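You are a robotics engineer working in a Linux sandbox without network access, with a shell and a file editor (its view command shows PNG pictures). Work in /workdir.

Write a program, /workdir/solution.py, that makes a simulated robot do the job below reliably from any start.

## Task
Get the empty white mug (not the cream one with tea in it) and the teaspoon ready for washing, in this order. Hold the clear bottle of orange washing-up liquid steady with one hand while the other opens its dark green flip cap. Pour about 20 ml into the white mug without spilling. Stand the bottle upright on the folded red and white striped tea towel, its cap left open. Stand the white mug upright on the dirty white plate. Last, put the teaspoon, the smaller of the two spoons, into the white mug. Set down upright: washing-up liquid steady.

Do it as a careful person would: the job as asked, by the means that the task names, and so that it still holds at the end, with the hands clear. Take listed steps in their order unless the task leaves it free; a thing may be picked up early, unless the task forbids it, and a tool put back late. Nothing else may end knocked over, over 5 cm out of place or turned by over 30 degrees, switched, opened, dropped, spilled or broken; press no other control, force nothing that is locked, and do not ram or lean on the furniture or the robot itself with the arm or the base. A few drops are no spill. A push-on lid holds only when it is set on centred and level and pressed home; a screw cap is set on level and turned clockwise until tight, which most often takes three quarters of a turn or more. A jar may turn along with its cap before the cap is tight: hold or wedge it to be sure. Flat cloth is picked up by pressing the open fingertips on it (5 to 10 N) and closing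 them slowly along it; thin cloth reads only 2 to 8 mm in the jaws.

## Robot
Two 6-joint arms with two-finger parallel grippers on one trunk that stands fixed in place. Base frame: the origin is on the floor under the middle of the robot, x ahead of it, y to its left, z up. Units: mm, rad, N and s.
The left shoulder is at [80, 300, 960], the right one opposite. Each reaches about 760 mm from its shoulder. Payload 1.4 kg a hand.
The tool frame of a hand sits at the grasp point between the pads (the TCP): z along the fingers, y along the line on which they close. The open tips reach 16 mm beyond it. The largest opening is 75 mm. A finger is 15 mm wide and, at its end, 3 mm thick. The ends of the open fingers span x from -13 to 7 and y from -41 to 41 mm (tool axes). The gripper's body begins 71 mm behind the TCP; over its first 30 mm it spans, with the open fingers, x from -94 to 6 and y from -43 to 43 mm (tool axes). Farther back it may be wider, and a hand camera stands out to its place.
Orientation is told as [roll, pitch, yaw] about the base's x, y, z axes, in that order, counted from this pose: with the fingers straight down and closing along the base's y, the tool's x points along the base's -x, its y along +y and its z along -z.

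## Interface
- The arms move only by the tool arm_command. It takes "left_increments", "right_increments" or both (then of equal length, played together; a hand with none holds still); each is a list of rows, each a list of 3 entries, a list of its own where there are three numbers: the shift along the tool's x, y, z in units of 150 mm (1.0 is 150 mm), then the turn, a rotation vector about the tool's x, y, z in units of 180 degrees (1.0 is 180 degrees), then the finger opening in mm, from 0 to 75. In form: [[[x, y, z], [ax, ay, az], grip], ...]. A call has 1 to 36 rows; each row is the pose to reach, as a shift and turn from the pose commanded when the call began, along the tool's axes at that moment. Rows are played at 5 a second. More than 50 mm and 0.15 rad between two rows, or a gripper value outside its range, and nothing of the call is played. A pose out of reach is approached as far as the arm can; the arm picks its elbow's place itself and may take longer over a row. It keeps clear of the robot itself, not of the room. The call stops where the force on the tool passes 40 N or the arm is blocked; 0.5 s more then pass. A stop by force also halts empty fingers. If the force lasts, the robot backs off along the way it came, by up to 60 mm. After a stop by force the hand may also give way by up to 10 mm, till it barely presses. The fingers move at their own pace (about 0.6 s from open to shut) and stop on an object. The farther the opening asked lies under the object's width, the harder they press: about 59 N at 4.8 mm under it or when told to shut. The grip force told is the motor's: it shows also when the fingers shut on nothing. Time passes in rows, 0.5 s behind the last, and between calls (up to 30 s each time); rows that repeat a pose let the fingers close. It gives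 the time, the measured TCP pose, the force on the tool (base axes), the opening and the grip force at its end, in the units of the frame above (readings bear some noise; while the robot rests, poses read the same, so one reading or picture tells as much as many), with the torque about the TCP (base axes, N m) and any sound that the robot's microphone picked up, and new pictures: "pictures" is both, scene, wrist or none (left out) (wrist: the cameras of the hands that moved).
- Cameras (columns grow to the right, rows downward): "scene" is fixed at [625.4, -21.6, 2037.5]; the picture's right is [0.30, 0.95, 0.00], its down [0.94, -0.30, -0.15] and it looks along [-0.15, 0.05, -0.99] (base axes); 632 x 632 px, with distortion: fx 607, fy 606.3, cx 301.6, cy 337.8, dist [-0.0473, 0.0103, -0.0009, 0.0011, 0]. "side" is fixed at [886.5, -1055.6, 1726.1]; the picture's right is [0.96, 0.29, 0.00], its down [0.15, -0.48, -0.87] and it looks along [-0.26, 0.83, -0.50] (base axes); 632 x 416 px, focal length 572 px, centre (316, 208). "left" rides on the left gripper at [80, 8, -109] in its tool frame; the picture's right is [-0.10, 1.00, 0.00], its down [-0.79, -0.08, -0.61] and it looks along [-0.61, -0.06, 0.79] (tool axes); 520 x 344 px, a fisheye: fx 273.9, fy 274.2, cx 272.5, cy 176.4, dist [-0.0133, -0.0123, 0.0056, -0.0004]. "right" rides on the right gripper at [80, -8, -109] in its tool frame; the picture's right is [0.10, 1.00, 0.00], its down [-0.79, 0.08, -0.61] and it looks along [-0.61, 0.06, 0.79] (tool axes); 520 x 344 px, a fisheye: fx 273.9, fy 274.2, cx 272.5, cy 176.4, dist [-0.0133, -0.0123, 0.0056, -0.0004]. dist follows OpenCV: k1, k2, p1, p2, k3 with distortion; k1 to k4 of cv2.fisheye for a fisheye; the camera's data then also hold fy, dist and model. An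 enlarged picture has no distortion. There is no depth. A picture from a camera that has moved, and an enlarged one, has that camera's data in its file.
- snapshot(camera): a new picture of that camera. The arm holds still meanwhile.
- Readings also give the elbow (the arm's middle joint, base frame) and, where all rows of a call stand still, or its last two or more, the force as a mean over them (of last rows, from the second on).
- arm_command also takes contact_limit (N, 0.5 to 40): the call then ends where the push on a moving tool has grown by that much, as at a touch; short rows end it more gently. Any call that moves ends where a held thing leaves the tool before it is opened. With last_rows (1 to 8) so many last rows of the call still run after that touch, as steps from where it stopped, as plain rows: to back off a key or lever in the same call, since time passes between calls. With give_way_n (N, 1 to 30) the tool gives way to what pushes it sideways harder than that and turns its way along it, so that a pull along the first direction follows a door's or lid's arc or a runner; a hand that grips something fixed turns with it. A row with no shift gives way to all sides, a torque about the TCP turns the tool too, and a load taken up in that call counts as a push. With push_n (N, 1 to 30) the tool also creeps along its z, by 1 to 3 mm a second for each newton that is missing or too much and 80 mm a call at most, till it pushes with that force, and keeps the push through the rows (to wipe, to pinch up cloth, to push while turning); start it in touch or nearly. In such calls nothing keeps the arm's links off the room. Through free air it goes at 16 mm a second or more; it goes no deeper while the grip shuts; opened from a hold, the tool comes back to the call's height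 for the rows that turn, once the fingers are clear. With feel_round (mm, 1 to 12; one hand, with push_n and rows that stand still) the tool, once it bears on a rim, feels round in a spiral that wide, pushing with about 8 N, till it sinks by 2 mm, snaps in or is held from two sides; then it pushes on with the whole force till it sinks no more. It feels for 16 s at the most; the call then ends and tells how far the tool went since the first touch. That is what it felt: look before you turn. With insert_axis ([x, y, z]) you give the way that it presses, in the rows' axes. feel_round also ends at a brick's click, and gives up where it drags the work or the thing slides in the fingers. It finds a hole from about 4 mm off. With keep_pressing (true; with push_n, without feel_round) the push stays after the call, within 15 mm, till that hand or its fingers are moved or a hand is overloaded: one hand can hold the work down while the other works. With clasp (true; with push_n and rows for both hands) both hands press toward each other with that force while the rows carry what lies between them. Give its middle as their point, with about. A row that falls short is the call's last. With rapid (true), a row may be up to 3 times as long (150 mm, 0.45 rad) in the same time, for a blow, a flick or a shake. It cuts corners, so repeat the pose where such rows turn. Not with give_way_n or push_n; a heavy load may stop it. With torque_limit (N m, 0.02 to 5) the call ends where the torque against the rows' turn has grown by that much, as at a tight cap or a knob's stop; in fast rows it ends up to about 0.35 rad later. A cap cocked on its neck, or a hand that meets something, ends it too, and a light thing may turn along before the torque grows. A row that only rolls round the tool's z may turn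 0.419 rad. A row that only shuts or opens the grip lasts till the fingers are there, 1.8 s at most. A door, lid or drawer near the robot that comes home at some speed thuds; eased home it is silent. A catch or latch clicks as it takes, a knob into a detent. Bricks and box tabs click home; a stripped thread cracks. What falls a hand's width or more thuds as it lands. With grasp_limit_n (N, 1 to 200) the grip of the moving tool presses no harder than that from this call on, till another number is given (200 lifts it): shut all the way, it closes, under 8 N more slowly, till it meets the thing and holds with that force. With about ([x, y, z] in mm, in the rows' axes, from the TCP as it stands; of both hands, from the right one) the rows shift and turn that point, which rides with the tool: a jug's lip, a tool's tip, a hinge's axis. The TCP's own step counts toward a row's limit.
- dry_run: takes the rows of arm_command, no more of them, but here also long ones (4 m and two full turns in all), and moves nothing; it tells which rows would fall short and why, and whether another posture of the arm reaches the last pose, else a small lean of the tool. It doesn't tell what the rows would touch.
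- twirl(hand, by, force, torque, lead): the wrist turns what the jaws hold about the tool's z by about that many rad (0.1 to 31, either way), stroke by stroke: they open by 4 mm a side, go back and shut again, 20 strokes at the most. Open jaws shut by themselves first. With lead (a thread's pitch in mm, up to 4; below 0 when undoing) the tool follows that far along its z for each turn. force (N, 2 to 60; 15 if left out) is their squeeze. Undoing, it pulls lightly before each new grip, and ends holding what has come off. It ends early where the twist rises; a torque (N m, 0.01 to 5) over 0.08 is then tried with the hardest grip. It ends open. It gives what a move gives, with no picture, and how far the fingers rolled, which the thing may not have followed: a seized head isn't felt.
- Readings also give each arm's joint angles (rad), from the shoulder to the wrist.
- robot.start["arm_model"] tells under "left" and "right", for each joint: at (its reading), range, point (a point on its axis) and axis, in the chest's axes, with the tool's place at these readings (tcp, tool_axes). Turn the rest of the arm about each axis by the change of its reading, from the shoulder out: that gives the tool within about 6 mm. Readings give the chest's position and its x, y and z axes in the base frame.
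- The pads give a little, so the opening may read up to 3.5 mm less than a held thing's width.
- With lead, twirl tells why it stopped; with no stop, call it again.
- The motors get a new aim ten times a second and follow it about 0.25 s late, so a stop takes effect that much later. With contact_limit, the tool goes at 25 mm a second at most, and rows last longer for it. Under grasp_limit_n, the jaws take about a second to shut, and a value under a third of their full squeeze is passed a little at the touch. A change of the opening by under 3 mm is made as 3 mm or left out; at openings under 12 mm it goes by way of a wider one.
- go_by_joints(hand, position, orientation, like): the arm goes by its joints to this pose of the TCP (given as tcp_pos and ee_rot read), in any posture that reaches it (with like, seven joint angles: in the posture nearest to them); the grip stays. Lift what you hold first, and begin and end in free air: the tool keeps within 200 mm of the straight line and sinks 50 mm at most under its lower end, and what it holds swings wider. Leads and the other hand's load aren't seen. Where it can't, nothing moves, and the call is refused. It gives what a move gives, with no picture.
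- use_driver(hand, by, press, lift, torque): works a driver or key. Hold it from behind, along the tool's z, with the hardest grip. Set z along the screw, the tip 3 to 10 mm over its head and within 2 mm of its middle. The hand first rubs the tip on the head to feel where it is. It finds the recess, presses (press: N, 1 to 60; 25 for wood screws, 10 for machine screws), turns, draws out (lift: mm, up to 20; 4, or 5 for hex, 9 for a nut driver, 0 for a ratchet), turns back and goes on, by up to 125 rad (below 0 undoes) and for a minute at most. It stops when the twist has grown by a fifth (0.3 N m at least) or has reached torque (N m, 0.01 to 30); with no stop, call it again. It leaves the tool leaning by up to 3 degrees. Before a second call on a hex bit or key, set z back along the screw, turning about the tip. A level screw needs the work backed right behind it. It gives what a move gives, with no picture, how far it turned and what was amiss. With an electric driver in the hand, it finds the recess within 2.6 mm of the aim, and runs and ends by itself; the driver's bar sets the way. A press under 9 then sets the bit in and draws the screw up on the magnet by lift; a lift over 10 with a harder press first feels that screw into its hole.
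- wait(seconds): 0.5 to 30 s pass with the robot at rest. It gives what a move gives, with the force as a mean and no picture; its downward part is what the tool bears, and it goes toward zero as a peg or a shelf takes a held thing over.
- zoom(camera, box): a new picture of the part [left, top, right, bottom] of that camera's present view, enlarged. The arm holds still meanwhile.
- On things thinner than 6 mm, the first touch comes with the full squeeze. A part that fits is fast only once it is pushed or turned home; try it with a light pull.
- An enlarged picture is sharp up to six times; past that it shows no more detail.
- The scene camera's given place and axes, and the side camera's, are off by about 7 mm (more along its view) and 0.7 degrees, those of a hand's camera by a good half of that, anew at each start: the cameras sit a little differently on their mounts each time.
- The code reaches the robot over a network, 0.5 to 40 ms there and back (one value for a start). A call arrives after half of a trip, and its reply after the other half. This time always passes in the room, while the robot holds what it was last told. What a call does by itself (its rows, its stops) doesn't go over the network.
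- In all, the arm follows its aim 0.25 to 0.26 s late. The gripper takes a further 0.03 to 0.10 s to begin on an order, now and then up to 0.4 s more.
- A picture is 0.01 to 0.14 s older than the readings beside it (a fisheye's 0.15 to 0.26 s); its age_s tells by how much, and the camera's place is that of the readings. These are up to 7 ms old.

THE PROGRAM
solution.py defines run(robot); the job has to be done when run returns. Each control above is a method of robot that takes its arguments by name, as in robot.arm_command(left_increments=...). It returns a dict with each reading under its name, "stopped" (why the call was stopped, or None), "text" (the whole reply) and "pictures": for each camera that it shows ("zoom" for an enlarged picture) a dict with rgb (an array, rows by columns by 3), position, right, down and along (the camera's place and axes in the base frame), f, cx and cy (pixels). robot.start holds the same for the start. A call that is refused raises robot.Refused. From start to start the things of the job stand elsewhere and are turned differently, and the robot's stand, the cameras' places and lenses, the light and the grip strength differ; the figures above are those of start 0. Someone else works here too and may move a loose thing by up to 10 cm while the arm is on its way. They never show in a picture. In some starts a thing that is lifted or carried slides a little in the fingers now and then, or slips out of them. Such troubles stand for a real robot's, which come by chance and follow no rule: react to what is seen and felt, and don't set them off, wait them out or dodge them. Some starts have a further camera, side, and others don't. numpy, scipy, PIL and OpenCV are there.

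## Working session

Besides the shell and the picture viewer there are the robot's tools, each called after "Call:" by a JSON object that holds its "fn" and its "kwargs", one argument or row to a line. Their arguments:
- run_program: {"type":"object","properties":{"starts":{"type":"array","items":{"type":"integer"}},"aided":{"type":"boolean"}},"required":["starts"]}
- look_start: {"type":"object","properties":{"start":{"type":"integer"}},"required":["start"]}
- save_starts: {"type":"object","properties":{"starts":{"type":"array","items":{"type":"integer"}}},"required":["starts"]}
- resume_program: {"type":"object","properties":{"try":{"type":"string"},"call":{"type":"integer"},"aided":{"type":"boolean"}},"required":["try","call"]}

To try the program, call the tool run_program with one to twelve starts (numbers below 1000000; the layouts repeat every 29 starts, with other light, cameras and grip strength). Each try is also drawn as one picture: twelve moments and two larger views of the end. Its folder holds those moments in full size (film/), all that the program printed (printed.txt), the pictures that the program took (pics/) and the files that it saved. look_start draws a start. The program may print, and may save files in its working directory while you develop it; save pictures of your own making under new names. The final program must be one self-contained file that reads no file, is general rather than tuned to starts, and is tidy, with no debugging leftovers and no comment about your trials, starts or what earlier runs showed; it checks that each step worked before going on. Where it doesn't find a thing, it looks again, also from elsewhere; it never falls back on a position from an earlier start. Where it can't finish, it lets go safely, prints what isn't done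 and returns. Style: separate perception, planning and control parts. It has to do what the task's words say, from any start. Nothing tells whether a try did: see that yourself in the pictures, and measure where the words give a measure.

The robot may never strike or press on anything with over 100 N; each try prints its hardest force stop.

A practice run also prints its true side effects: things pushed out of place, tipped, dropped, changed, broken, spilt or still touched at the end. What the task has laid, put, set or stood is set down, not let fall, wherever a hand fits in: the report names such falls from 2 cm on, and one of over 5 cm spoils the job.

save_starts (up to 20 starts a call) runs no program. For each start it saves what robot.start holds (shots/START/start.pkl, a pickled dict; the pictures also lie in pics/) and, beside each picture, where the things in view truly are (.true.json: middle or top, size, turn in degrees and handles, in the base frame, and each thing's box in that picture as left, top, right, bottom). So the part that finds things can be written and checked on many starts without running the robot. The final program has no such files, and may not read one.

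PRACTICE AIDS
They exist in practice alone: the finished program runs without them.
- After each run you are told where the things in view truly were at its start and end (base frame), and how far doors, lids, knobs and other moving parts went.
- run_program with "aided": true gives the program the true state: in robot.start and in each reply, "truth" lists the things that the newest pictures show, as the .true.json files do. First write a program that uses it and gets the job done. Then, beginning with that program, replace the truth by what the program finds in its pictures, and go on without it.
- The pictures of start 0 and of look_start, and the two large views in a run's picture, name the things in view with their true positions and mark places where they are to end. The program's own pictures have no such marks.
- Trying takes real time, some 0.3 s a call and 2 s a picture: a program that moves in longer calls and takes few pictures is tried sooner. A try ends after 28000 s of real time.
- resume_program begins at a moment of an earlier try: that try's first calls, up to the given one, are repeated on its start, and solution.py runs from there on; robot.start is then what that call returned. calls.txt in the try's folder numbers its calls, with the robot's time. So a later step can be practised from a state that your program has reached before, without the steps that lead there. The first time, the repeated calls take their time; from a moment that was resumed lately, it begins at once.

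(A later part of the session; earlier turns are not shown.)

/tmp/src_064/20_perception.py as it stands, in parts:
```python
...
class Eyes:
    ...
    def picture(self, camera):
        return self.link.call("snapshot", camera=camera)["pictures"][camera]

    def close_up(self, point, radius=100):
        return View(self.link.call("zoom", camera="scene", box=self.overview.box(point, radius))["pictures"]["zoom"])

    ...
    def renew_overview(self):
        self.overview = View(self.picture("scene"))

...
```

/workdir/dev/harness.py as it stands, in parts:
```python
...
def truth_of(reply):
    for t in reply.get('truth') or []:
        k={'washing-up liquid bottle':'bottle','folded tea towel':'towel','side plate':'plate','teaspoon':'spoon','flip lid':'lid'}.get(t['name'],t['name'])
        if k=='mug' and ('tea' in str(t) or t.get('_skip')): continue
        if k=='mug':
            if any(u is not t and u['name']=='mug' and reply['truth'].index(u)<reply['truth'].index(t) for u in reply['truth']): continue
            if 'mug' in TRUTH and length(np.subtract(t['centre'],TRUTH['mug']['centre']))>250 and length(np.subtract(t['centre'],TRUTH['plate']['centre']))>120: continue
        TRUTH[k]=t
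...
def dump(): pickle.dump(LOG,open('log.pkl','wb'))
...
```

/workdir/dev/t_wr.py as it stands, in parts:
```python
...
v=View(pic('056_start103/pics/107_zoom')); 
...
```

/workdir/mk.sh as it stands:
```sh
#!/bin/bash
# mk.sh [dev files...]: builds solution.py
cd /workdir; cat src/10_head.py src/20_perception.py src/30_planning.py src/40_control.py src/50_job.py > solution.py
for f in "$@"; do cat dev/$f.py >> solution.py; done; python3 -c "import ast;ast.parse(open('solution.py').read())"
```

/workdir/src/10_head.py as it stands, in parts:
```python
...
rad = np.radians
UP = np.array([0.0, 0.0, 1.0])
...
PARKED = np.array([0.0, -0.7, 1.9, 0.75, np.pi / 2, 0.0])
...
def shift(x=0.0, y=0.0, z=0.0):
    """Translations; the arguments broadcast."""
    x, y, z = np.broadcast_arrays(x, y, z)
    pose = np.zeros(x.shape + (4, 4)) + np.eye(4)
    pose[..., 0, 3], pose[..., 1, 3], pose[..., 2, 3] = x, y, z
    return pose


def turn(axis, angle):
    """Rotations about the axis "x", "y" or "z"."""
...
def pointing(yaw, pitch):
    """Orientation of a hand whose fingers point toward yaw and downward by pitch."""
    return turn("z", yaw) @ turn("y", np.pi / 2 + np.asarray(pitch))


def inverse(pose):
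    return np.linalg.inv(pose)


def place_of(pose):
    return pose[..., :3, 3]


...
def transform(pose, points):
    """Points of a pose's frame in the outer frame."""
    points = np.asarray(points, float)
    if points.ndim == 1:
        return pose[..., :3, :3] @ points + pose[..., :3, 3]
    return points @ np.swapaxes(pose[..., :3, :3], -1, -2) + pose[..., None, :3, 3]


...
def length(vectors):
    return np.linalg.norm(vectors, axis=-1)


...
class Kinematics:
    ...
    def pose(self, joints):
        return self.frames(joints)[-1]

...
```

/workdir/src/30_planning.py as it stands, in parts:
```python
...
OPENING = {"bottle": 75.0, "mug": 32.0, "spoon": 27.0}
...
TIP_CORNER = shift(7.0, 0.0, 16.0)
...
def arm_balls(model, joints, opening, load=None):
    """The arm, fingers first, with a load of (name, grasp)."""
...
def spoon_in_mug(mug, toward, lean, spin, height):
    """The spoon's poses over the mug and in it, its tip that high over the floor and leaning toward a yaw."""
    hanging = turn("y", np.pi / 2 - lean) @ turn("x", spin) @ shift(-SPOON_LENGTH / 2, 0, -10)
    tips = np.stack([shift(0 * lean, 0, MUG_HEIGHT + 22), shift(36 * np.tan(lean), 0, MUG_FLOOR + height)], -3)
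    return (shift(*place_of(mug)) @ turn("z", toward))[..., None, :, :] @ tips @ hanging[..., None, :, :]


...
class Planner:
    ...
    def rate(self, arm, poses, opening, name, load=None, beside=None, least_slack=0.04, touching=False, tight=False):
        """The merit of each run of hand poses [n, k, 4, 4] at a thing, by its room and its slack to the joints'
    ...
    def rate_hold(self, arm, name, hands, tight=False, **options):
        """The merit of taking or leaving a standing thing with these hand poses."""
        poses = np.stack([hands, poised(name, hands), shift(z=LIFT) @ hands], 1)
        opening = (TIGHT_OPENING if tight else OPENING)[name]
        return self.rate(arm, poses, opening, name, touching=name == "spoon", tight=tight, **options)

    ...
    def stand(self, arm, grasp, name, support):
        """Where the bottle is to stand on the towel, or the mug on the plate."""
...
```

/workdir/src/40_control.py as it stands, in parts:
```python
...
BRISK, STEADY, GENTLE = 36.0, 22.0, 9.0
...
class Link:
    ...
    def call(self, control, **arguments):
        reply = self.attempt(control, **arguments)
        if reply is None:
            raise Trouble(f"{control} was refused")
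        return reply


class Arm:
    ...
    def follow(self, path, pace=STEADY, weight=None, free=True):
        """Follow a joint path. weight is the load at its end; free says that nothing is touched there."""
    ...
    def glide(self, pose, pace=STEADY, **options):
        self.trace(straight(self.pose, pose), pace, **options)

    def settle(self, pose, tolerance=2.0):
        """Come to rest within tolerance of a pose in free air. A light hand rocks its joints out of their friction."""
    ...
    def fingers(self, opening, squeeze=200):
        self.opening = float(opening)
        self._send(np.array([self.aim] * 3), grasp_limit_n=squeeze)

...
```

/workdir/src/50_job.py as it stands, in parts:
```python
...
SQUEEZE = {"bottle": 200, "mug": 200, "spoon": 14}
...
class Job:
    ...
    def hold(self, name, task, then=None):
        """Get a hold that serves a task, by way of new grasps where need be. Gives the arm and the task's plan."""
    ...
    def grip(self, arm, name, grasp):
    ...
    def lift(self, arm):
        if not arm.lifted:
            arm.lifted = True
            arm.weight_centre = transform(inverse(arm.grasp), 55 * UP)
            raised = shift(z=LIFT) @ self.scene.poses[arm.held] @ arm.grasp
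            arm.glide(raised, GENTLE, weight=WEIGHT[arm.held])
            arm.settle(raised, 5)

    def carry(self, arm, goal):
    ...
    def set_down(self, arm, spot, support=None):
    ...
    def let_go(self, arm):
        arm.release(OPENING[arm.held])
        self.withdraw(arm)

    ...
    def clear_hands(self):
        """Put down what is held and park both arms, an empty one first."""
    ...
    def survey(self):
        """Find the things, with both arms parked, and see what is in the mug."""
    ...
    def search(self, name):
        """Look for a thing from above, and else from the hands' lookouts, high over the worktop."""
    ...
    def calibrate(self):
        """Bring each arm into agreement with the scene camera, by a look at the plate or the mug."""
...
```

Call:
{"fn": "resume_program", "kwargs": {
  "try": "066_start291",
  "call": 277,
  "aided": true
}}

```text
start 291: the program ran to its end; ended at 366 s after 5 calls; force stops 0; side effects: teaspoon used is still touched; picture: runs/068_start291/film.png
truly, at the start (base frame, mm): washing-up liquid bottle middle [552.0, 100.0, 1007.0], turned 33.0 degrees; flip lid middle [553.0, 99.0, 1118.0], turned to -0.0 degrees (shut 0.0, open 150.0); mug middle [584.0, 368.0, 947.0], turned 82.0 degrees; folded tea towel middle [723.0, -13.0, 908.0], turned -165.0 degrees; side plate middle [500.0, -108.0, 910.0], turned 88.0 degrees; teaspoon middle [582.0, -306.0, 907.0], turned -173.0 degrees; cutlery drawer middle [609.0, 150.0, 754.0], slid to 0.0 (shut 0.0, open 400.0); food cupboard door middle [424.0, -351.0, 503.0], turned to 0.0 degrees (shut 0.0, open 100.0); tumbler middle [600.0, -570.0, 946.0], turned -90.0 degrees; utensil drawer middle [608.0, 150.0, 600.0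], slid to 0.0 (shut 0.0, open 400.0)
truly, at the end (base frame, mm): washing-up liquid bottle middle [718.0, -11.0, 1023.0], turned -9.0 degrees; flip lid middle [723.0, 17.0, 1135.0], turned to 150.0 degrees (shut 0.0, open 150.0); mug middle [499.0, -92.0, 954.0], turned 69.0 degrees; folded tea towel middle [724.0, -13.0, 908.0], turned -164.0 degrees; side plate middle [500.0, -108.0, 910.0], turned 88.0 degrees; teaspoon middle [523.0, -113.0, 1105.0], turned -1.0 degrees; mug middle [780.0, -210.0, 947.0], turned -70.0 degrees; mug middle [740.0, -370.0, 947.0], turned -125.0 degrees
truly, parts that move: flip lid turns from 0 (shut) to 150 (open) degrees: -0 at the start, -0 to 150 on the way, 150 at the end; cutlery drawer slides from 0 (shut) to 400 (open) mm: 0 at the start, 0 to 0 on the way, 0 at the end; food cupboard door turns from 0 (shut) to 100 (open) degrees: 0 at the start, 0 to 0 on the way, 0 at the end; utensil drawer slides from 0 (shut) to 400 (open) mm: 0 at the start, 0 to 0 on the way, 0 at the end; kettle switch turns from 0 (shut) to 14 (open) degrees: 0 at the start, 0 to 0 on the way, 0 at the end
left q [-0.012, -0.702, 1.908, 0.75, 1.567, -0.003] tcp [ 323.3  302.8 1174.2] axes [[-0.38, -0.0, -0.93], [-0.01, 1.0, 0.0], [0.93, 0.01, -0.38]] gap 32.1 F [0.0, 0.4, 0.9]
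right q [0.63, -0.037, 2.068, -0.476, 2.241, 0.012] tcp [ 493.8 -111.1 1128.2] axes [[0.01, 0.02, -1.0], [0.04, 1.0, 0.02], [1.0, -0.04, 0.01]] gap 8.7 F [-0.8, -2.0, -1.7]
{'name': 'washing-up liquid bottle', 'centre': [718.0, -11.0, 1023.0], 'size': [82.0, 46.0, 214.0], 'yaw': -9.0, 'tilt': 0, 'foot_top_z': [917.0, 1130.0]}
{'name': 'flip lid', 'centre': [723.0, 17.0, 1135.0], 'handles': [[725.0, 30.0, 1140.0]], 'moves': 'turns', 'axis': [-0.99, 0.16, 0.0], 'pivot': [721.0, 2.0, 1131.0], 'now': 150.0, 'shut_open': [0.0, 150.0]}
{'name': 'mug', 'centre': [499.0, -92.0, 954.0], 'size': [116.0, 78.0, 95.0], 'yaw': 69.0, 'tilt': 0, 'foot_top_z': [906.0, 1001.0], 'handles': [[518.0, -42.0, 962.0]]}
{'name': 'teaspoon', 'centre': [523.0, -113.0, 1105.0], 'size': [140.0, 29.0, 14.0], 'yaw': -1.0, 'tilt': 130, 'foot_top_z': [1046.0, 1163.0], 'handles': [[511.0, -113.0, 1120.0]]}
{'name': 'mug', 'centre': [780.0, -210.0, 947.0], 'size': [116.0, 78.0, 95.0], 'yaw': -70.0, 'tilt': 0, 'foot_top_z': [900.0, 995.0], 'handles': [[798.0, -260.0, 955.0]]}
{'name': 'mug', 'centre': [740.0, -370.0, 947.0], 'size': [116.0, 78.0, 95.0], 'yaw': -125.0, 'tilt': 0, 'foot_top_z': [900.0, 995.0], 'handles': [[709.0, -414.0, 955.0]]}
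```

```bash
cd /workdir && for r in $(ls runs | cut -c1-3 | sort -u); do f=$(ls -d runs/${r}_* | head -1)/solution.py; echo $r $(grep -h "^SQUEEZE" $f | head -1); done | uniq -f1; ls dev; grep -il "squeeze" dev/*; nproc
```

```text
002
036 SQUEEZE = {"bottle": 200, "mug": 200, "spoon": 200}
038 SQUEEZE = {"bottle": 200, "mug": 200, "spoon": 14}
052
055 SQUEEZE = {"bottle": 200, "mug": 200, "spoon": 14}
b1.py
b2.py
c1.py
c2.py
drop.py
e1.py
e2.py
e3.py
e4.py
e5.py
e6.py
e7.py
e8.py
f1.py
handview.py
harness.py
l6_0.pkl
l6_1.pkl
layouts.py
lib0.py
lidset.pkl
lk.py
looks.py
p1.py
peek.py
pics.py
pt.sh
s1.py
s2.py
show.py
t_bp.py
t_bv.py
t_bw.py
t_bx.py
t_by.py
t_bz.py
t_chi.py
t_cl.py
t_fa.py
t_fb.py
t_fc.py
t_gap.py
t_geo.py
t_l5.py
t_l6.py
t_l7.py
t_l8.py
t_l9.py
t_lid.py
t_lid2.py
t_lid3.py
t_lid4.py
t_liq.py
t_lk2.py
t_look.py
t_lv.py
t_map.py
t_ml.py
t_mouth.py
t_mu.py
t_mug.py
t_mv.py
t_plan.py
t_pud.py
t_q.py
t_q2.py
t_s6.py
t_s7.py
t_s8.py
t_s9.py
t_sa.py
t_sb.py
t_scene.py
t_set.py
t_sp.py
t_sp2.py
t_sp3.py
t_sp4.py
t_sp5.py
t_wp.py
t_wq.py
t_wr.py
tr.sh
unused.py
z1.py
dev/s2.py
2
```

```bash
cd /workdir && cat dev/s2.py | head -50; cat > dev/sq.py <<'E'

# ---- practice: how the spoon sits in the fingers at several squeezes
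def run(robot):
    truth_of(robot.start); j=Job(robot); P=j.planner
    for arm in j.arms:
        arm.glide(shift(-30, 0, 125) @ arm.pose, BRISK); arm.follow(np.linspace(arm.joints, PARKED, 30), BRISK)
    j.survey(); j.calibrate(); R=np.random.default_rng(int(TRUTH['spoon']['centre'][0]))
    trials=[(-56,14),(-56,26),(-56,45),(-36,14),(-36,26),(-36,45)]
    for i in R.permutation(len(trials)):
        along,S=trials[i]
        try:
            j.clear_hands(); j.eyes.renew_overview(); j.search('spoon')
            G=np.array([shift(along)@pointing(yaw,rad(p))@inverse(TIP_CORNER) for yaw in (0,np.pi) for p in (80,88)]); arm=j.arms[1]
            m=P.rate_hold(arm,'spoon',j.scene.poses['spoon']@G); k=int(np.argmax(m+R.uniform(0,2,4)))
            if m[k]==-np.inf: print('unreachable',along); continue
            j.grip(arm,'spoon',G[k]); g0=arm.gap; f0=j.link.readings['right_gripper_force']
            if S!=14: arm.fingers(0,S)
            g1=arm.gap; f1=j.link.readings['right_gripper_force']; spot=j.scene.poses['spoon']
            line='R along %d S %d k%d gap %.1f>%.1f F %.0f>%.0f'%(along,S,k,g0,g1,f0,f1)
            try:
                j.lift(arm); up=shift(z=90)@spot@arm.grasp; arm.glide(up,BRISK); arm.glide(shift(0,0,25)@up@turn('z',0.25),BRISK); arm.glide(up,BRISK)
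                j.link.call('wait',seconds=0.5); TRUTH['spoon']['tilt']='?'
                for cam in ('scene','right'): j.eyes.picture(cam)
                line+=' lifted gap %.1f tilt %s z %d'%(arm.gap,TRUTH['spoon']['tilt'],TRUTH['spoon']['centre'][2])
                j.set_down(arm,spot); j.let_go(arm)
            finally: print(line)
        except Trouble as t: pass
    j.clear_hands()
E
./mk.sh harness sq
```

```text
# spoon pick statistics
def jobrun(self):
    for arm in self.arms:
        arm.glide(shift(-30, 0, 125) @ arm.pose, BRISK); arm.follow(np.linspace(arm.joints, PARKED, 30), BRISK)
    self.survey(); self.calibrate(); rng=np.random.default_rng(int(self.scene.poses['spoon'][0,3])); G,costs=grasps_of('spoon'); P=self.planner
    for k in range(12):
        try:
            opts=[(a,g) for a in self.arms for g,m in zip(G,P.rate_hold(a,'spoon',self.scene.poses['spoon']@G)) if m>1.2]
            lean=lambda g:int(round(np.degrees(np.arcsin(g[2,1])))); keys=sorted({(int(round(transform(g@TIP_CORNER,[0,0,0])[0]/12)),abs(lean(g))) for a,g in opts}); keys+=[k_ for k_ in keys if k_[0]<0]; key=keys[rng.integers(len(keys))]; SQUEEZE["spoon"]=(200,14)[k%2]
            opts=[(a,g) for a,g in opts if (int(round(transform(g@TIP_CORNER,[0,0,0])[0]/12)),abs(lean(g)))==key]; arm,g=opts[rng.integers(len(opts))]
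            txt='F%d '%SQUEEZE['spoon']+'%s x%d s%d %s t%s'%(arm.side[0],transform(g@TIP_CORNER,[0,0,0])[0],lean(g),hd(g),TRUTH['spoon'].get('tilt'))
            try: _grip0(self,arm,'spoon',g)
            finally: txt+=' gap %.1f miss %s'%(arm.gap,place_of(arm.pose@TIP_CORNER)-place_of(self.scene.poses['spoon']@g@TIP_CORNER))
            self.lift(arm); self.eyes.picture('scene'); M=arm.pose@inverse(g); t=TRUTH['spoon']
            txt+=' up gap %.1f d%s yaw%d t%d'%(arm.gap,transform(inverse(M),t['centre']+arm.model.offset*[1,1,0])-[0,0,7],wrap(rad(t['yaw'])-yaw_of(M))*57.3,t['tilt'])
            spots=P.free_spots('spoon',3000,[arm]); m=P.rate_hold(arm,'spoon',spots@g); ok=spots[(m>2)&(length(place_of(spots)[:,:2]-arm.model.origin[:2])<520)]
            txt+=' >'; self.set_down(arm,ok[rng.integers(len(ok))] if len(ok) else self.scene.poses['spoon']); self.let_go(arm); print('OK ',txt)
        except Trouble as t:
            print('BAD',txt,t); self.clear_hands()
        self.eyes.renew_overview(); self.search('spoon')
Job.run=jobrun
say=lambda *a:0
_grip0=Job.grip
```

Call:
{"fn": "run_program", "kwargs": {
  "starts": [291,292,297,299,81,69],
  "aided": true
}}

```text
start 291: the program ran to its end; ended at 33 s after 29 calls; force stops 0; side effects: none; picture: runs/069_start291/film.png
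truly, at the start (base frame, mm): washing-up liquid bottle middle [552.0, 100.0, 1007.0], turned 33.0 degrees; flip lid middle [553.0, 99.0, 1118.0], turned to -0.0 degrees (shut 0.0, open 150.0); mug middle [584.0, 368.0, 947.0], turned 82.0 degrees; folded tea towel middle [723.0, -13.0, 908.0], turned -165.0 degrees; side plate middle [500.0, -108.0, 910.0], turned 88.0 degrees; teaspoon middle [582.0, -306.0, 907.0], turned -173.0 degrees; cutlery drawer middle [609.0, 150.0, 754.0], slid to 0.0 (shut 0.0, open 400.0); food cupboard door middle [424.0, -351.0, 503.0], turned to 0.0 degrees (shut 0.0, open 100.0); tumbler middle [600.0, -570.0, 946.0], turned -90.0 degrees; utensil drawer middle [608.0, 150.0, 600.0], slid to 0.0 (shut 0.0, open 400.0)
truly, at the end (base frame, mm): washing-up liquid bottle middle [552.0, 100.0, 1007.0], turned 33.0 degrees; flip lid middle [553.0, 99.0, 1118.0], turned to -0.0 degrees (shut 0.0, open 150.0); mug middle [584.0, 368.0, 947.0], turned 82.0 degrees; folded tea towel middle [723.0, -13.0, 908.0], turned -165.0 degrees; side plate middle [500.0, -108.0, 910.0], turned 88.0 degrees; teaspoon middle [582.0, -306.0, 907.0], turned -173.0 degrees
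truly, parts that move: flip lid turns from 0 (shut) to 150 (open) degrees: -0 at the start, -0 to -0 on the way, -0 at the end; cutlery drawer slides from 0 (shut) to 400 (open) mm: 0 at the start, 0 to 0 on the way, 0 at the end; food cupboard door turns from 0 (shut) to 100 (open) degrees: 0 at the start, 0 to 0 on the way, 0 at the end; utensil drawer slides from 0 (shut) to 400 (open) mm: 0 at the start, 0 to 0 on the way, 0 at the end
unreachable -56
unreachable -56
unreachable -36
unreachable -36
unreachable -36
unreachable -56

start 292: the program ran to its end; ended at 34 s after 29 calls; force stops 0; side effects: none; picture: runs/069_start292/film.png
truly, at the start (base frame, mm): washing-up liquid bottle middle [455.0, 171.0, 1007.0], turned 75.0 degrees; flip lid middle [456.0, 171.0, 1118.0], turned to -0.0 degrees (shut 0.0, open 150.0); mug middle [612.0, 261.0, 947.0], turned 20.0 degrees; folded tea towel middle [720.0, 70.0, 908.0], turned -90.0 degrees; side plate middle [530.0, -70.0, 910.0], turned -90.0 degrees; teaspoon middle [550.0, -269.0, 907.0], turned 155.0 degrees; cutlery drawer middle [609.0, 200.0, 754.0], slid to 0.0 (shut 0.0, open 400.0); tumbler middle [600.0, -520.0, 946.0], turned -90.0 degrees; food cupboard door middle [424.0, -301.0, 503.0], turned to 0.0 degrees (shut 0.0, open 100.0); utensil drawer middle [608.0, 200.0, 600.0], slid to 0.0 (shut 0.0, open 400.0); mug middle [740.0, -320.0, 947.0], turned -125.0 degrees
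truly, at the end (base frame, mm): washing-up liquid bottle middle [455.0, 171.0, 1007.0], turned 75.0 degrees; flip lid middle [456.0, 171.0, 1118.0], turned to -0.0 degrees (shut 0.0, open 150.0); mug middle [612.0, 261.0, 947.0], turned 20.0 degrees; folded tea towel middle [720.0, 70.0, 908.0], turned -90.0 degrees; side plate middle [530.0, -70.0, 910.0], turned -90.0 degrees; teaspoon middle [550.0, -269.0, 907.0], turned 155.0 degrees; tumbler middle [600.0, -520.0, 946.0], turned -90.0 degrees
truly, parts that move: flip lid turns from 0 (shut) to 150 (open) degrees: -0 at the start, -0 to -0 on the way, -0 at the end; cutlery drawer slides from 0 (shut) to 400 (open) mm: 0 at the start, 0 to 0 on the way, 0 at the end; food cupboard door turns from 0 (shut) to 100 (open) degrees: 0 at the start, 0 to 0 on the way, 0 at the end; utensil drawer slides from 0 (shut) to 400 (open) mm: 0 at the start, 0 to 0 on the way, 0 at the end
unreachable -36
unreachable -36
unreachable -56
unreachable -56
unreachable -36
unreachable -56

start 297: the program ran to its end; ended at 256 s after 223 calls; force stops 0; side effects: none; picture: runs/069_start297/film.png
truly, at the start (base frame, mm): washing-up liquid bottle middle [470.0, 174.0, 1007.0], turned -61.0 degrees; flip lid middle [469.0, 173.0, 1118.0], turned to -0.0 degrees (shut 0.0, open 150.0); mug middle [437.0, 323.0, 947.0], turned 106.0 degrees; folded tea towel middle [780.0, 116.0, 908.0], turned 69.0 degrees; side plate middle [530.0, -20.0, 910.0], turned -90.0 degrees; teaspoon middle [497.0, -281.0, 907.0], turned -3.0 degrees; cutlery drawer middle [609.0, 250.0, 754.0], slid to 0.0 (shut 0.0, open 400.0); tumbler middle [600.0, -470.0, 946.0], turned -90.0 degrees; food cupboard door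 middle [424.0, -251.0, 503.0], turned to 0.0 degrees (shut 0.0, open 100.0); utensil drawer middle [608.0, 250.0, 600.0], slid to 0.0 (shut 0.0, open 400.0); mug middle [740.0, -270.0, 947.0], turned -125.0 degrees
truly, at the end (base frame, mm): washing-up liquid bottle middle [470.0, 174.0, 1007.0], turned -61.0 degrees; flip lid middle [469.0, 173.0, 1118.0], turned to -0.0 degrees (shut 0.0, open 150.0); mug middle [437.0, 323.0, 947.0], turned 106.0 degrees; folded tea towel middle [780.0, 116.0, 908.0], turned 69.0 degrees; side plate middle [530.0, -20.0, 910.0], turned -90.0 degrees; teaspoon middle [498.0, -253.0, 907.0], turned -1.0 degrees; tumbler middle [600.0, -470.0, 946.0], turned -90.0 degrees
truly, parts that move: flip lid turns from 0 (shut) to 150 (open) degrees: -0 at the start, -0 to -0 on the way, -0 at the end; cutlery drawer slides from 0 (shut) to 400 (open) mm: 0 at the start, 0 to 0 on the way, 0 at the end; food cupboard door turns from 0 (shut) to 100 (open) degrees: 0 at the start, 0 to 0 on the way, 0 at the end; utensil drawer slides from 0 (shut) to 400 (open) mm: 0 at the start, 0 to 0 on the way, 0 at the end; kettle switch turns from 0 (shut) to 14 (open) degrees: 0 at the start, 0 to 0 on the way, 0 at the end
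R along -36 S 14 k0 gap 6.6>6.6 F 26>26 lifted gap 6.6 tilt 18 z 995
R along -56 S 26 k0 gap 8.8>8.0 F 11>24 lifted gap 8.0 tilt 6 z 998
[98] TROUBLE the right hand does not see the spoon where it was
[127] TROUBLE the right hand cannot reach along its way
R along -56 S 14 k0 gap 8.8>8.8 F 10>10
[160] TROUBLE the right hand cannot reach along its way
R along -36 S 26 k0 gap 6.6>6.6 F 39>39
R along -36 S 45 k0 gap 7.3>6.6 F 9>42 lifted gap 6.6 tilt 12 z 993

start 299: the program ran to its end; ended at 312 s after 244 calls; force stops 0; side effects: none; picture: runs/069_start299/film.png
truly, at the start (base frame, mm): washing-up liquid bottle middle [500.0, 98.0, 1007.0], turned 26.0 degrees; flip lid middle [501.0, 97.0, 1118.0], turned to -0.0 degrees (shut 0.0, open 150.0); mug middle [531.0, 391.0, 947.0], turned 112.0 degrees; folded tea towel middle [770.0, 70.0, 908.0], turned -90.0 degrees; side plate middle [580.0, -70.0, 910.0], turned -90.0 degrees; teaspoon middle [502.0, -249.0, 907.0], turned 150.0 degrees; cutlery drawer middle [659.0, 200.0, 754.0], slid to 0.0 (shut 0.0, open 400.0); tumbler middle [650.0, -520.0, 946.0], turned -90.0 degrees; food cupboard door middle [474.0, -301.0, 503.0], turned to 0.0 degrees (shut 0.0, open 100.0); utensil drawer middle [658.0, 200.0, 600.0], slid to 0.0 (shut 0.0, open 400.0); mug middle [790.0, -320.0, 947.0], turned -125.0 degrees; spoon middle [805.0, 385.0, 909.0], turned -16.0 degrees
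truly, at the end (base frame, mm): washing-up liquid bottle middle [500.0, 98.0, 1007.0], turned 26.0 degrees; flip lid middle [501.0, 97.0, 1118.0], turned to -0.0 degrees (shut 0.0, open 150.0); mug middle [531.0, 391.0, 947.0], turned 112.0 degrees; folded tea towel middle [770.0, 70.0, 908.0], turned -90.0 degrees; side plate middle [580.0, -70.0, 910.0], turned -90.0 degrees; teaspoon middle [471.0, -265.0, 907.0], turned 84.0 degrees; tumbler middle [650.0, -520.0, 946.0], turned -90.0 degrees
truly, parts that move: flip lid turns from 0 (shut) to 150 (open) degrees: -0 at the start, -0 to -0 on the way, -0 at the end; cutlery drawer slides from 0 (shut) to 400 (open) mm: 0 at the start, 0 to 0 on the way, 0 at the end; food cupboard door turns from 0 (shut) to 100 (open) degrees: 0 at the start, 0 to 0 on the way, 0 at the end; utensil drawer slides from 0 (shut) to 400 (open) mm: 0 at the start, 0 to 0 on the way, 0 at the end; kettle switch turns from 0 (shut) to 14 (open) degrees: 0 at the start, 0 to 0 on the way, 0 at the end
[51] TROUBLE the right hand cannot reach along its way
R along -36 S 14 k2 gap 7.6>7.6 F 11>11
[88] TROUBLE the right hand cannot reach along its way
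R along -56 S 45 k1 gap 8.0>8.0 F 35>43
[124] TROUBLE the right hand cannot reach along its way
R along -36 S 26 k0 gap 6.8>6.8 F 42>42
[160] TROUBLE the right hand cannot reach along its way
R along -56 S 26 k1 gap 8.4>8.2 F 14>26
[197] TROUBLE the right hand cannot reach along its way
R along -56 S 14 k0 gap 8.6>8.6 F 12>12
[232] TROUBLE the right hand cannot reach along its way
R along -36 S 45 k0 gap 7.2>6.8 F 9>45

start 81: the program ran to its end; ended at 269 s after 220 calls; force stops 0; side effects: none; picture: runs/069_start81/film.png
truly, at the start (base frame, mm): washing-up liquid bottle middle [588.0, 99.0, 1007.0], turned -61.0 degrees; flip lid middle [587.0, 98.0, 1118.0], turned to -0.0 degrees (shut 0.0, open 150.0); mug middle [554.0, 238.0, 947.0], turned 169.0 degrees; folded tea towel middle [770.0, 2.0, 908.0], turned -27.0 degrees; side plate middle [487.0, -171.0, 910.0], turned -90.0 degrees; teaspoon middle [496.0, -377.0, 907.0], turned 89.0 degrees; cutlery drawer middle [609.0, 150.0, 754.0], slid to 0.0 (shut 0.0, open 400.0); tumbler middle [600.0, -570.0, 946.0], turned -90.0 degrees; food cupboard door middle [424.0, -351.0, 503.0], turned to 0.0 degrees (shut 0.0, open 100.0); utensil drawer middle [608.0, 150.0, 600.0], slid to 0.0 (shut 0.0, open 400.0); mug middle [740.0, -370.0, 947.0], turned -125.0 degrees
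truly, at the end (base frame, mm): washing-up liquid bottle middle [588.0, 99.0, 1007.0], turned -61.0 degrees; flip lid middle [587.0, 98.0, 1118.0], turned to -0.0 degrees (shut 0.0, open 150.0); mug middle [554.0, 238.0, 947.0], turned 169.0 degrees; folded tea towel middle [770.0, 2.0, 908.0], turned -27.0 degrees; side plate middle [487.0, -171.0, 910.0], turned -90.0 degrees; teaspoon middle [440.0, -369.0, 907.0], turned 76.0 degrees
truly, parts that move: flip lid turns from 0 (shut) to 150 (open) degrees: -0 at the start, -0 to -0 on the way, -0 at the end; cutlery drawer slides from 0 (shut) to 400 (open) mm: 0 at the start, 0 to 0 on the way, 0 at the end; food cupboard door turns from 0 (shut) to 100 (open) degrees: 0 at the start, 0 to 0 on the way, 0 at the end; utensil drawer slides from 0 (shut) to 400 (open) mm: 0 at the start, 0 to 0 on the way, 0 at the end; kettle switch turns from 0 (shut) to 14 (open) degrees: 0 at the start, 0 to 0 on the way, 0 at the end
[38] TROUBLE the right hand cannot reach along its way
R along -56 S 45 k1 gap 8.0>7.8 F 36>42
[67] TROUBLE the right hand cannot reach along its way
R along -56 S 14 k1 gap 8.3>8.3 F 34>34
[97] TROUBLE the right hand cannot reach along its way
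R along -36 S 26 k1 gap 6.9>6.9 F 37>37
[126] TROUBLE the right hand cannot reach along its way
R along -36 S 14 k0 gap 6.6>6.6 F 41>41
R along -56 S 26 k2 gap 8.5>7.8 F 10>37 lifted gap 1.7 tilt 94 z 965
R along -36 S 45 k3 gap 8.5>8.0 F 13>42 lifted gap 7.8 tilt 2 z 984

start 69: the program ran to its end; ended at 34 s after 29 calls; force stops 0; side effects: none; picture: runs/069_start69/film.png
truly, at the start (base frame, mm): washing-up liquid bottle middle [483.0, 64.0, 1007.0], turned 35.0 degrees; flip lid middle [484.0, 63.0, 1118.0], turned to -0.0 degrees (shut 0.0, open 150.0); mug middle [545.0, 234.0, 947.0], turned 25.0 degrees; folded tea towel middle [770.0, -30.0, 908.0], turned -90.0 degrees; side plate middle [580.0, -170.0, 910.0], turned -90.0 degrees; teaspoon middle [637.0, -349.0, 907.0], turned -158.0 degrees; food cupboard door middle [474.0, -401.0, 503.0], turned to 0.0 degrees (shut 0.0, open 100.0); tumbler middle [650.0, -620.0, 946.0], turned -90.0 degrees; mug middle [790.0, -420.0, 947.0], turned -125.0 degrees; cutlery drawer middle [659.0, 100.0, 754.0], slid to 0.0 (shut 0.0, open 400.0); mug middle [830.0, -260.0, 947.0], turned -70.0 degrees
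truly, at the end (base frame, mm): washing-up liquid bottle middle [483.0, 64.0, 1007.0], turned 35.0 degrees; flip lid middle [484.0, 63.0, 1118.0], turned to -0.0 degrees (shut 0.0, open 150.0); mug middle [545.0, 234.0, 947.0], turned 25.0 degrees; folded tea towel middle [770.0, -30.0, 908.0], turned -90.0 degrees; side plate middle [580.0, -170.0, 910.0], turned -90.0 degrees; teaspoon middle [637.0, -349.0, 907.0], turned -158.0 degrees
truly, parts that move: flip lid turns from 0 (shut) to 150 (open) degrees: -0 at the start, -0 to -0 on the way, -0 at the end; food cupboard door turns from 0 (shut) to 100 (open) degrees: 0 at the start, 0 to 0 on the way, 0 at the end; cutlery drawer slides from 0 (shut) to 400 (open) mm: 0 at the start, 0 to 0 on the way, 0 at the end
unreachable -36
unreachable -56
unreachable -56
unreachable -56
unreachable -36
unreachable -36
```

```bash
cd /workdir && cat > dev/hg.py <<'E'

# ---- practice: pictures of the spoon hanging over the mug
say0=say
def say(*a):
    print('[%d %.0fs]'%(call.n,call.t),*a,file=SAID,flush=True)
def run(robot):
    truth_of(robot.start); j=Job(robot); P=j.planner; H=[]
    for arm in j.arms:
        arm.glide(shift(-30, 0, 125) @ arm.pose, BRISK); arm.follow(np.linspace(arm.joints, PARKED, 30), BRISK)
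    j.survey(); j.calibrate(); R=np.random.default_rng(int(TRUTH['spoon']['centre'][0]))
    for _ in range(3):
        try:
            j.clear_hands(); j.survey(); j.stand('mug','plate'); break
        except Trouble: pass
    for trial,S in enumerate(R.permutation([5,14,22])):
        try:
            j.clear_hands(); j.survey(); mug=j.scene.poses['mug']; before=j.eyes.close_up(transform(mug,70*UP),130)
            off=place_of(j.scene.poses['plate'])[:2]-TRUTH['plate']['centre'][:2]
            SQUEEZE['spoon']=int(S); P.unrest=1.2*trial
            arm,way=j.hold('spoon',P.insert); line='S%d x%d p%d gap %.1f F%.0f:'%(S,place_of(arm.grasp@TIP_CORNER)[0],np.degrees(np.arccos(arm.grasp[0,2])),arm.gap,j.link.readings[arm.side+'_gripper_force'])
            try:
                for k in range(4):
                    if k:
                        leanings=[(0,0)]+list(product(rad(np.arange(0,360,45)),rad([10,20])))
                        ways=np.array([(*l,s,1.0) for l,s in product(leanings,rad(np.arange(0,360,15)))])
                        o,i=np.moveaxis(spoon_in_mug(mug,*ways.T)@arm.grasp,1,0)
                        m=P.rate(arm,np.stack([o,i],1),OPENING['spoon'],'spoon')-3*ways[:,1]**2; way=ways[np.argmax(m+R.uniform(0,1.5,len(m)))]
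                    over,inside=spoon_in_mug(mug,*way); j.carry(arm,over); arm.settle(over@arm.grasp)
                    TRUTH.pop('spoon',None); v=j.eyes.close_up(transform(mug,70*UP),130); t=TRUTH.get('spoon')
                    H.append(dict(picture=v.picture,before=before.picture,hand=arm.pose,grasp=arm.grasp,gap=arm.gap,truth=t,mug=mug,off=off,balls=arm_balls(arm.model,arm.joints,arm.gap),way=way,S=S))
                    if t and 'handles' in t:
                        d=np.subtract(t['centre'],t['handles'][0]); line+=' %d'%np.degrees(np.arccos(np.clip(d@(arm.pose@inverse(arm.grasp))[:3,0]/length(d),-1,1)))
                    else: line+=' ?'
            finally: print(line,'gap %.1f'%arm.gap)
        except Trouble as t: print('T',t)
    pickle.dump(H,open('hang.pkl','wb'))
E
./mk.sh harness hg
```

```text
(no output)
```

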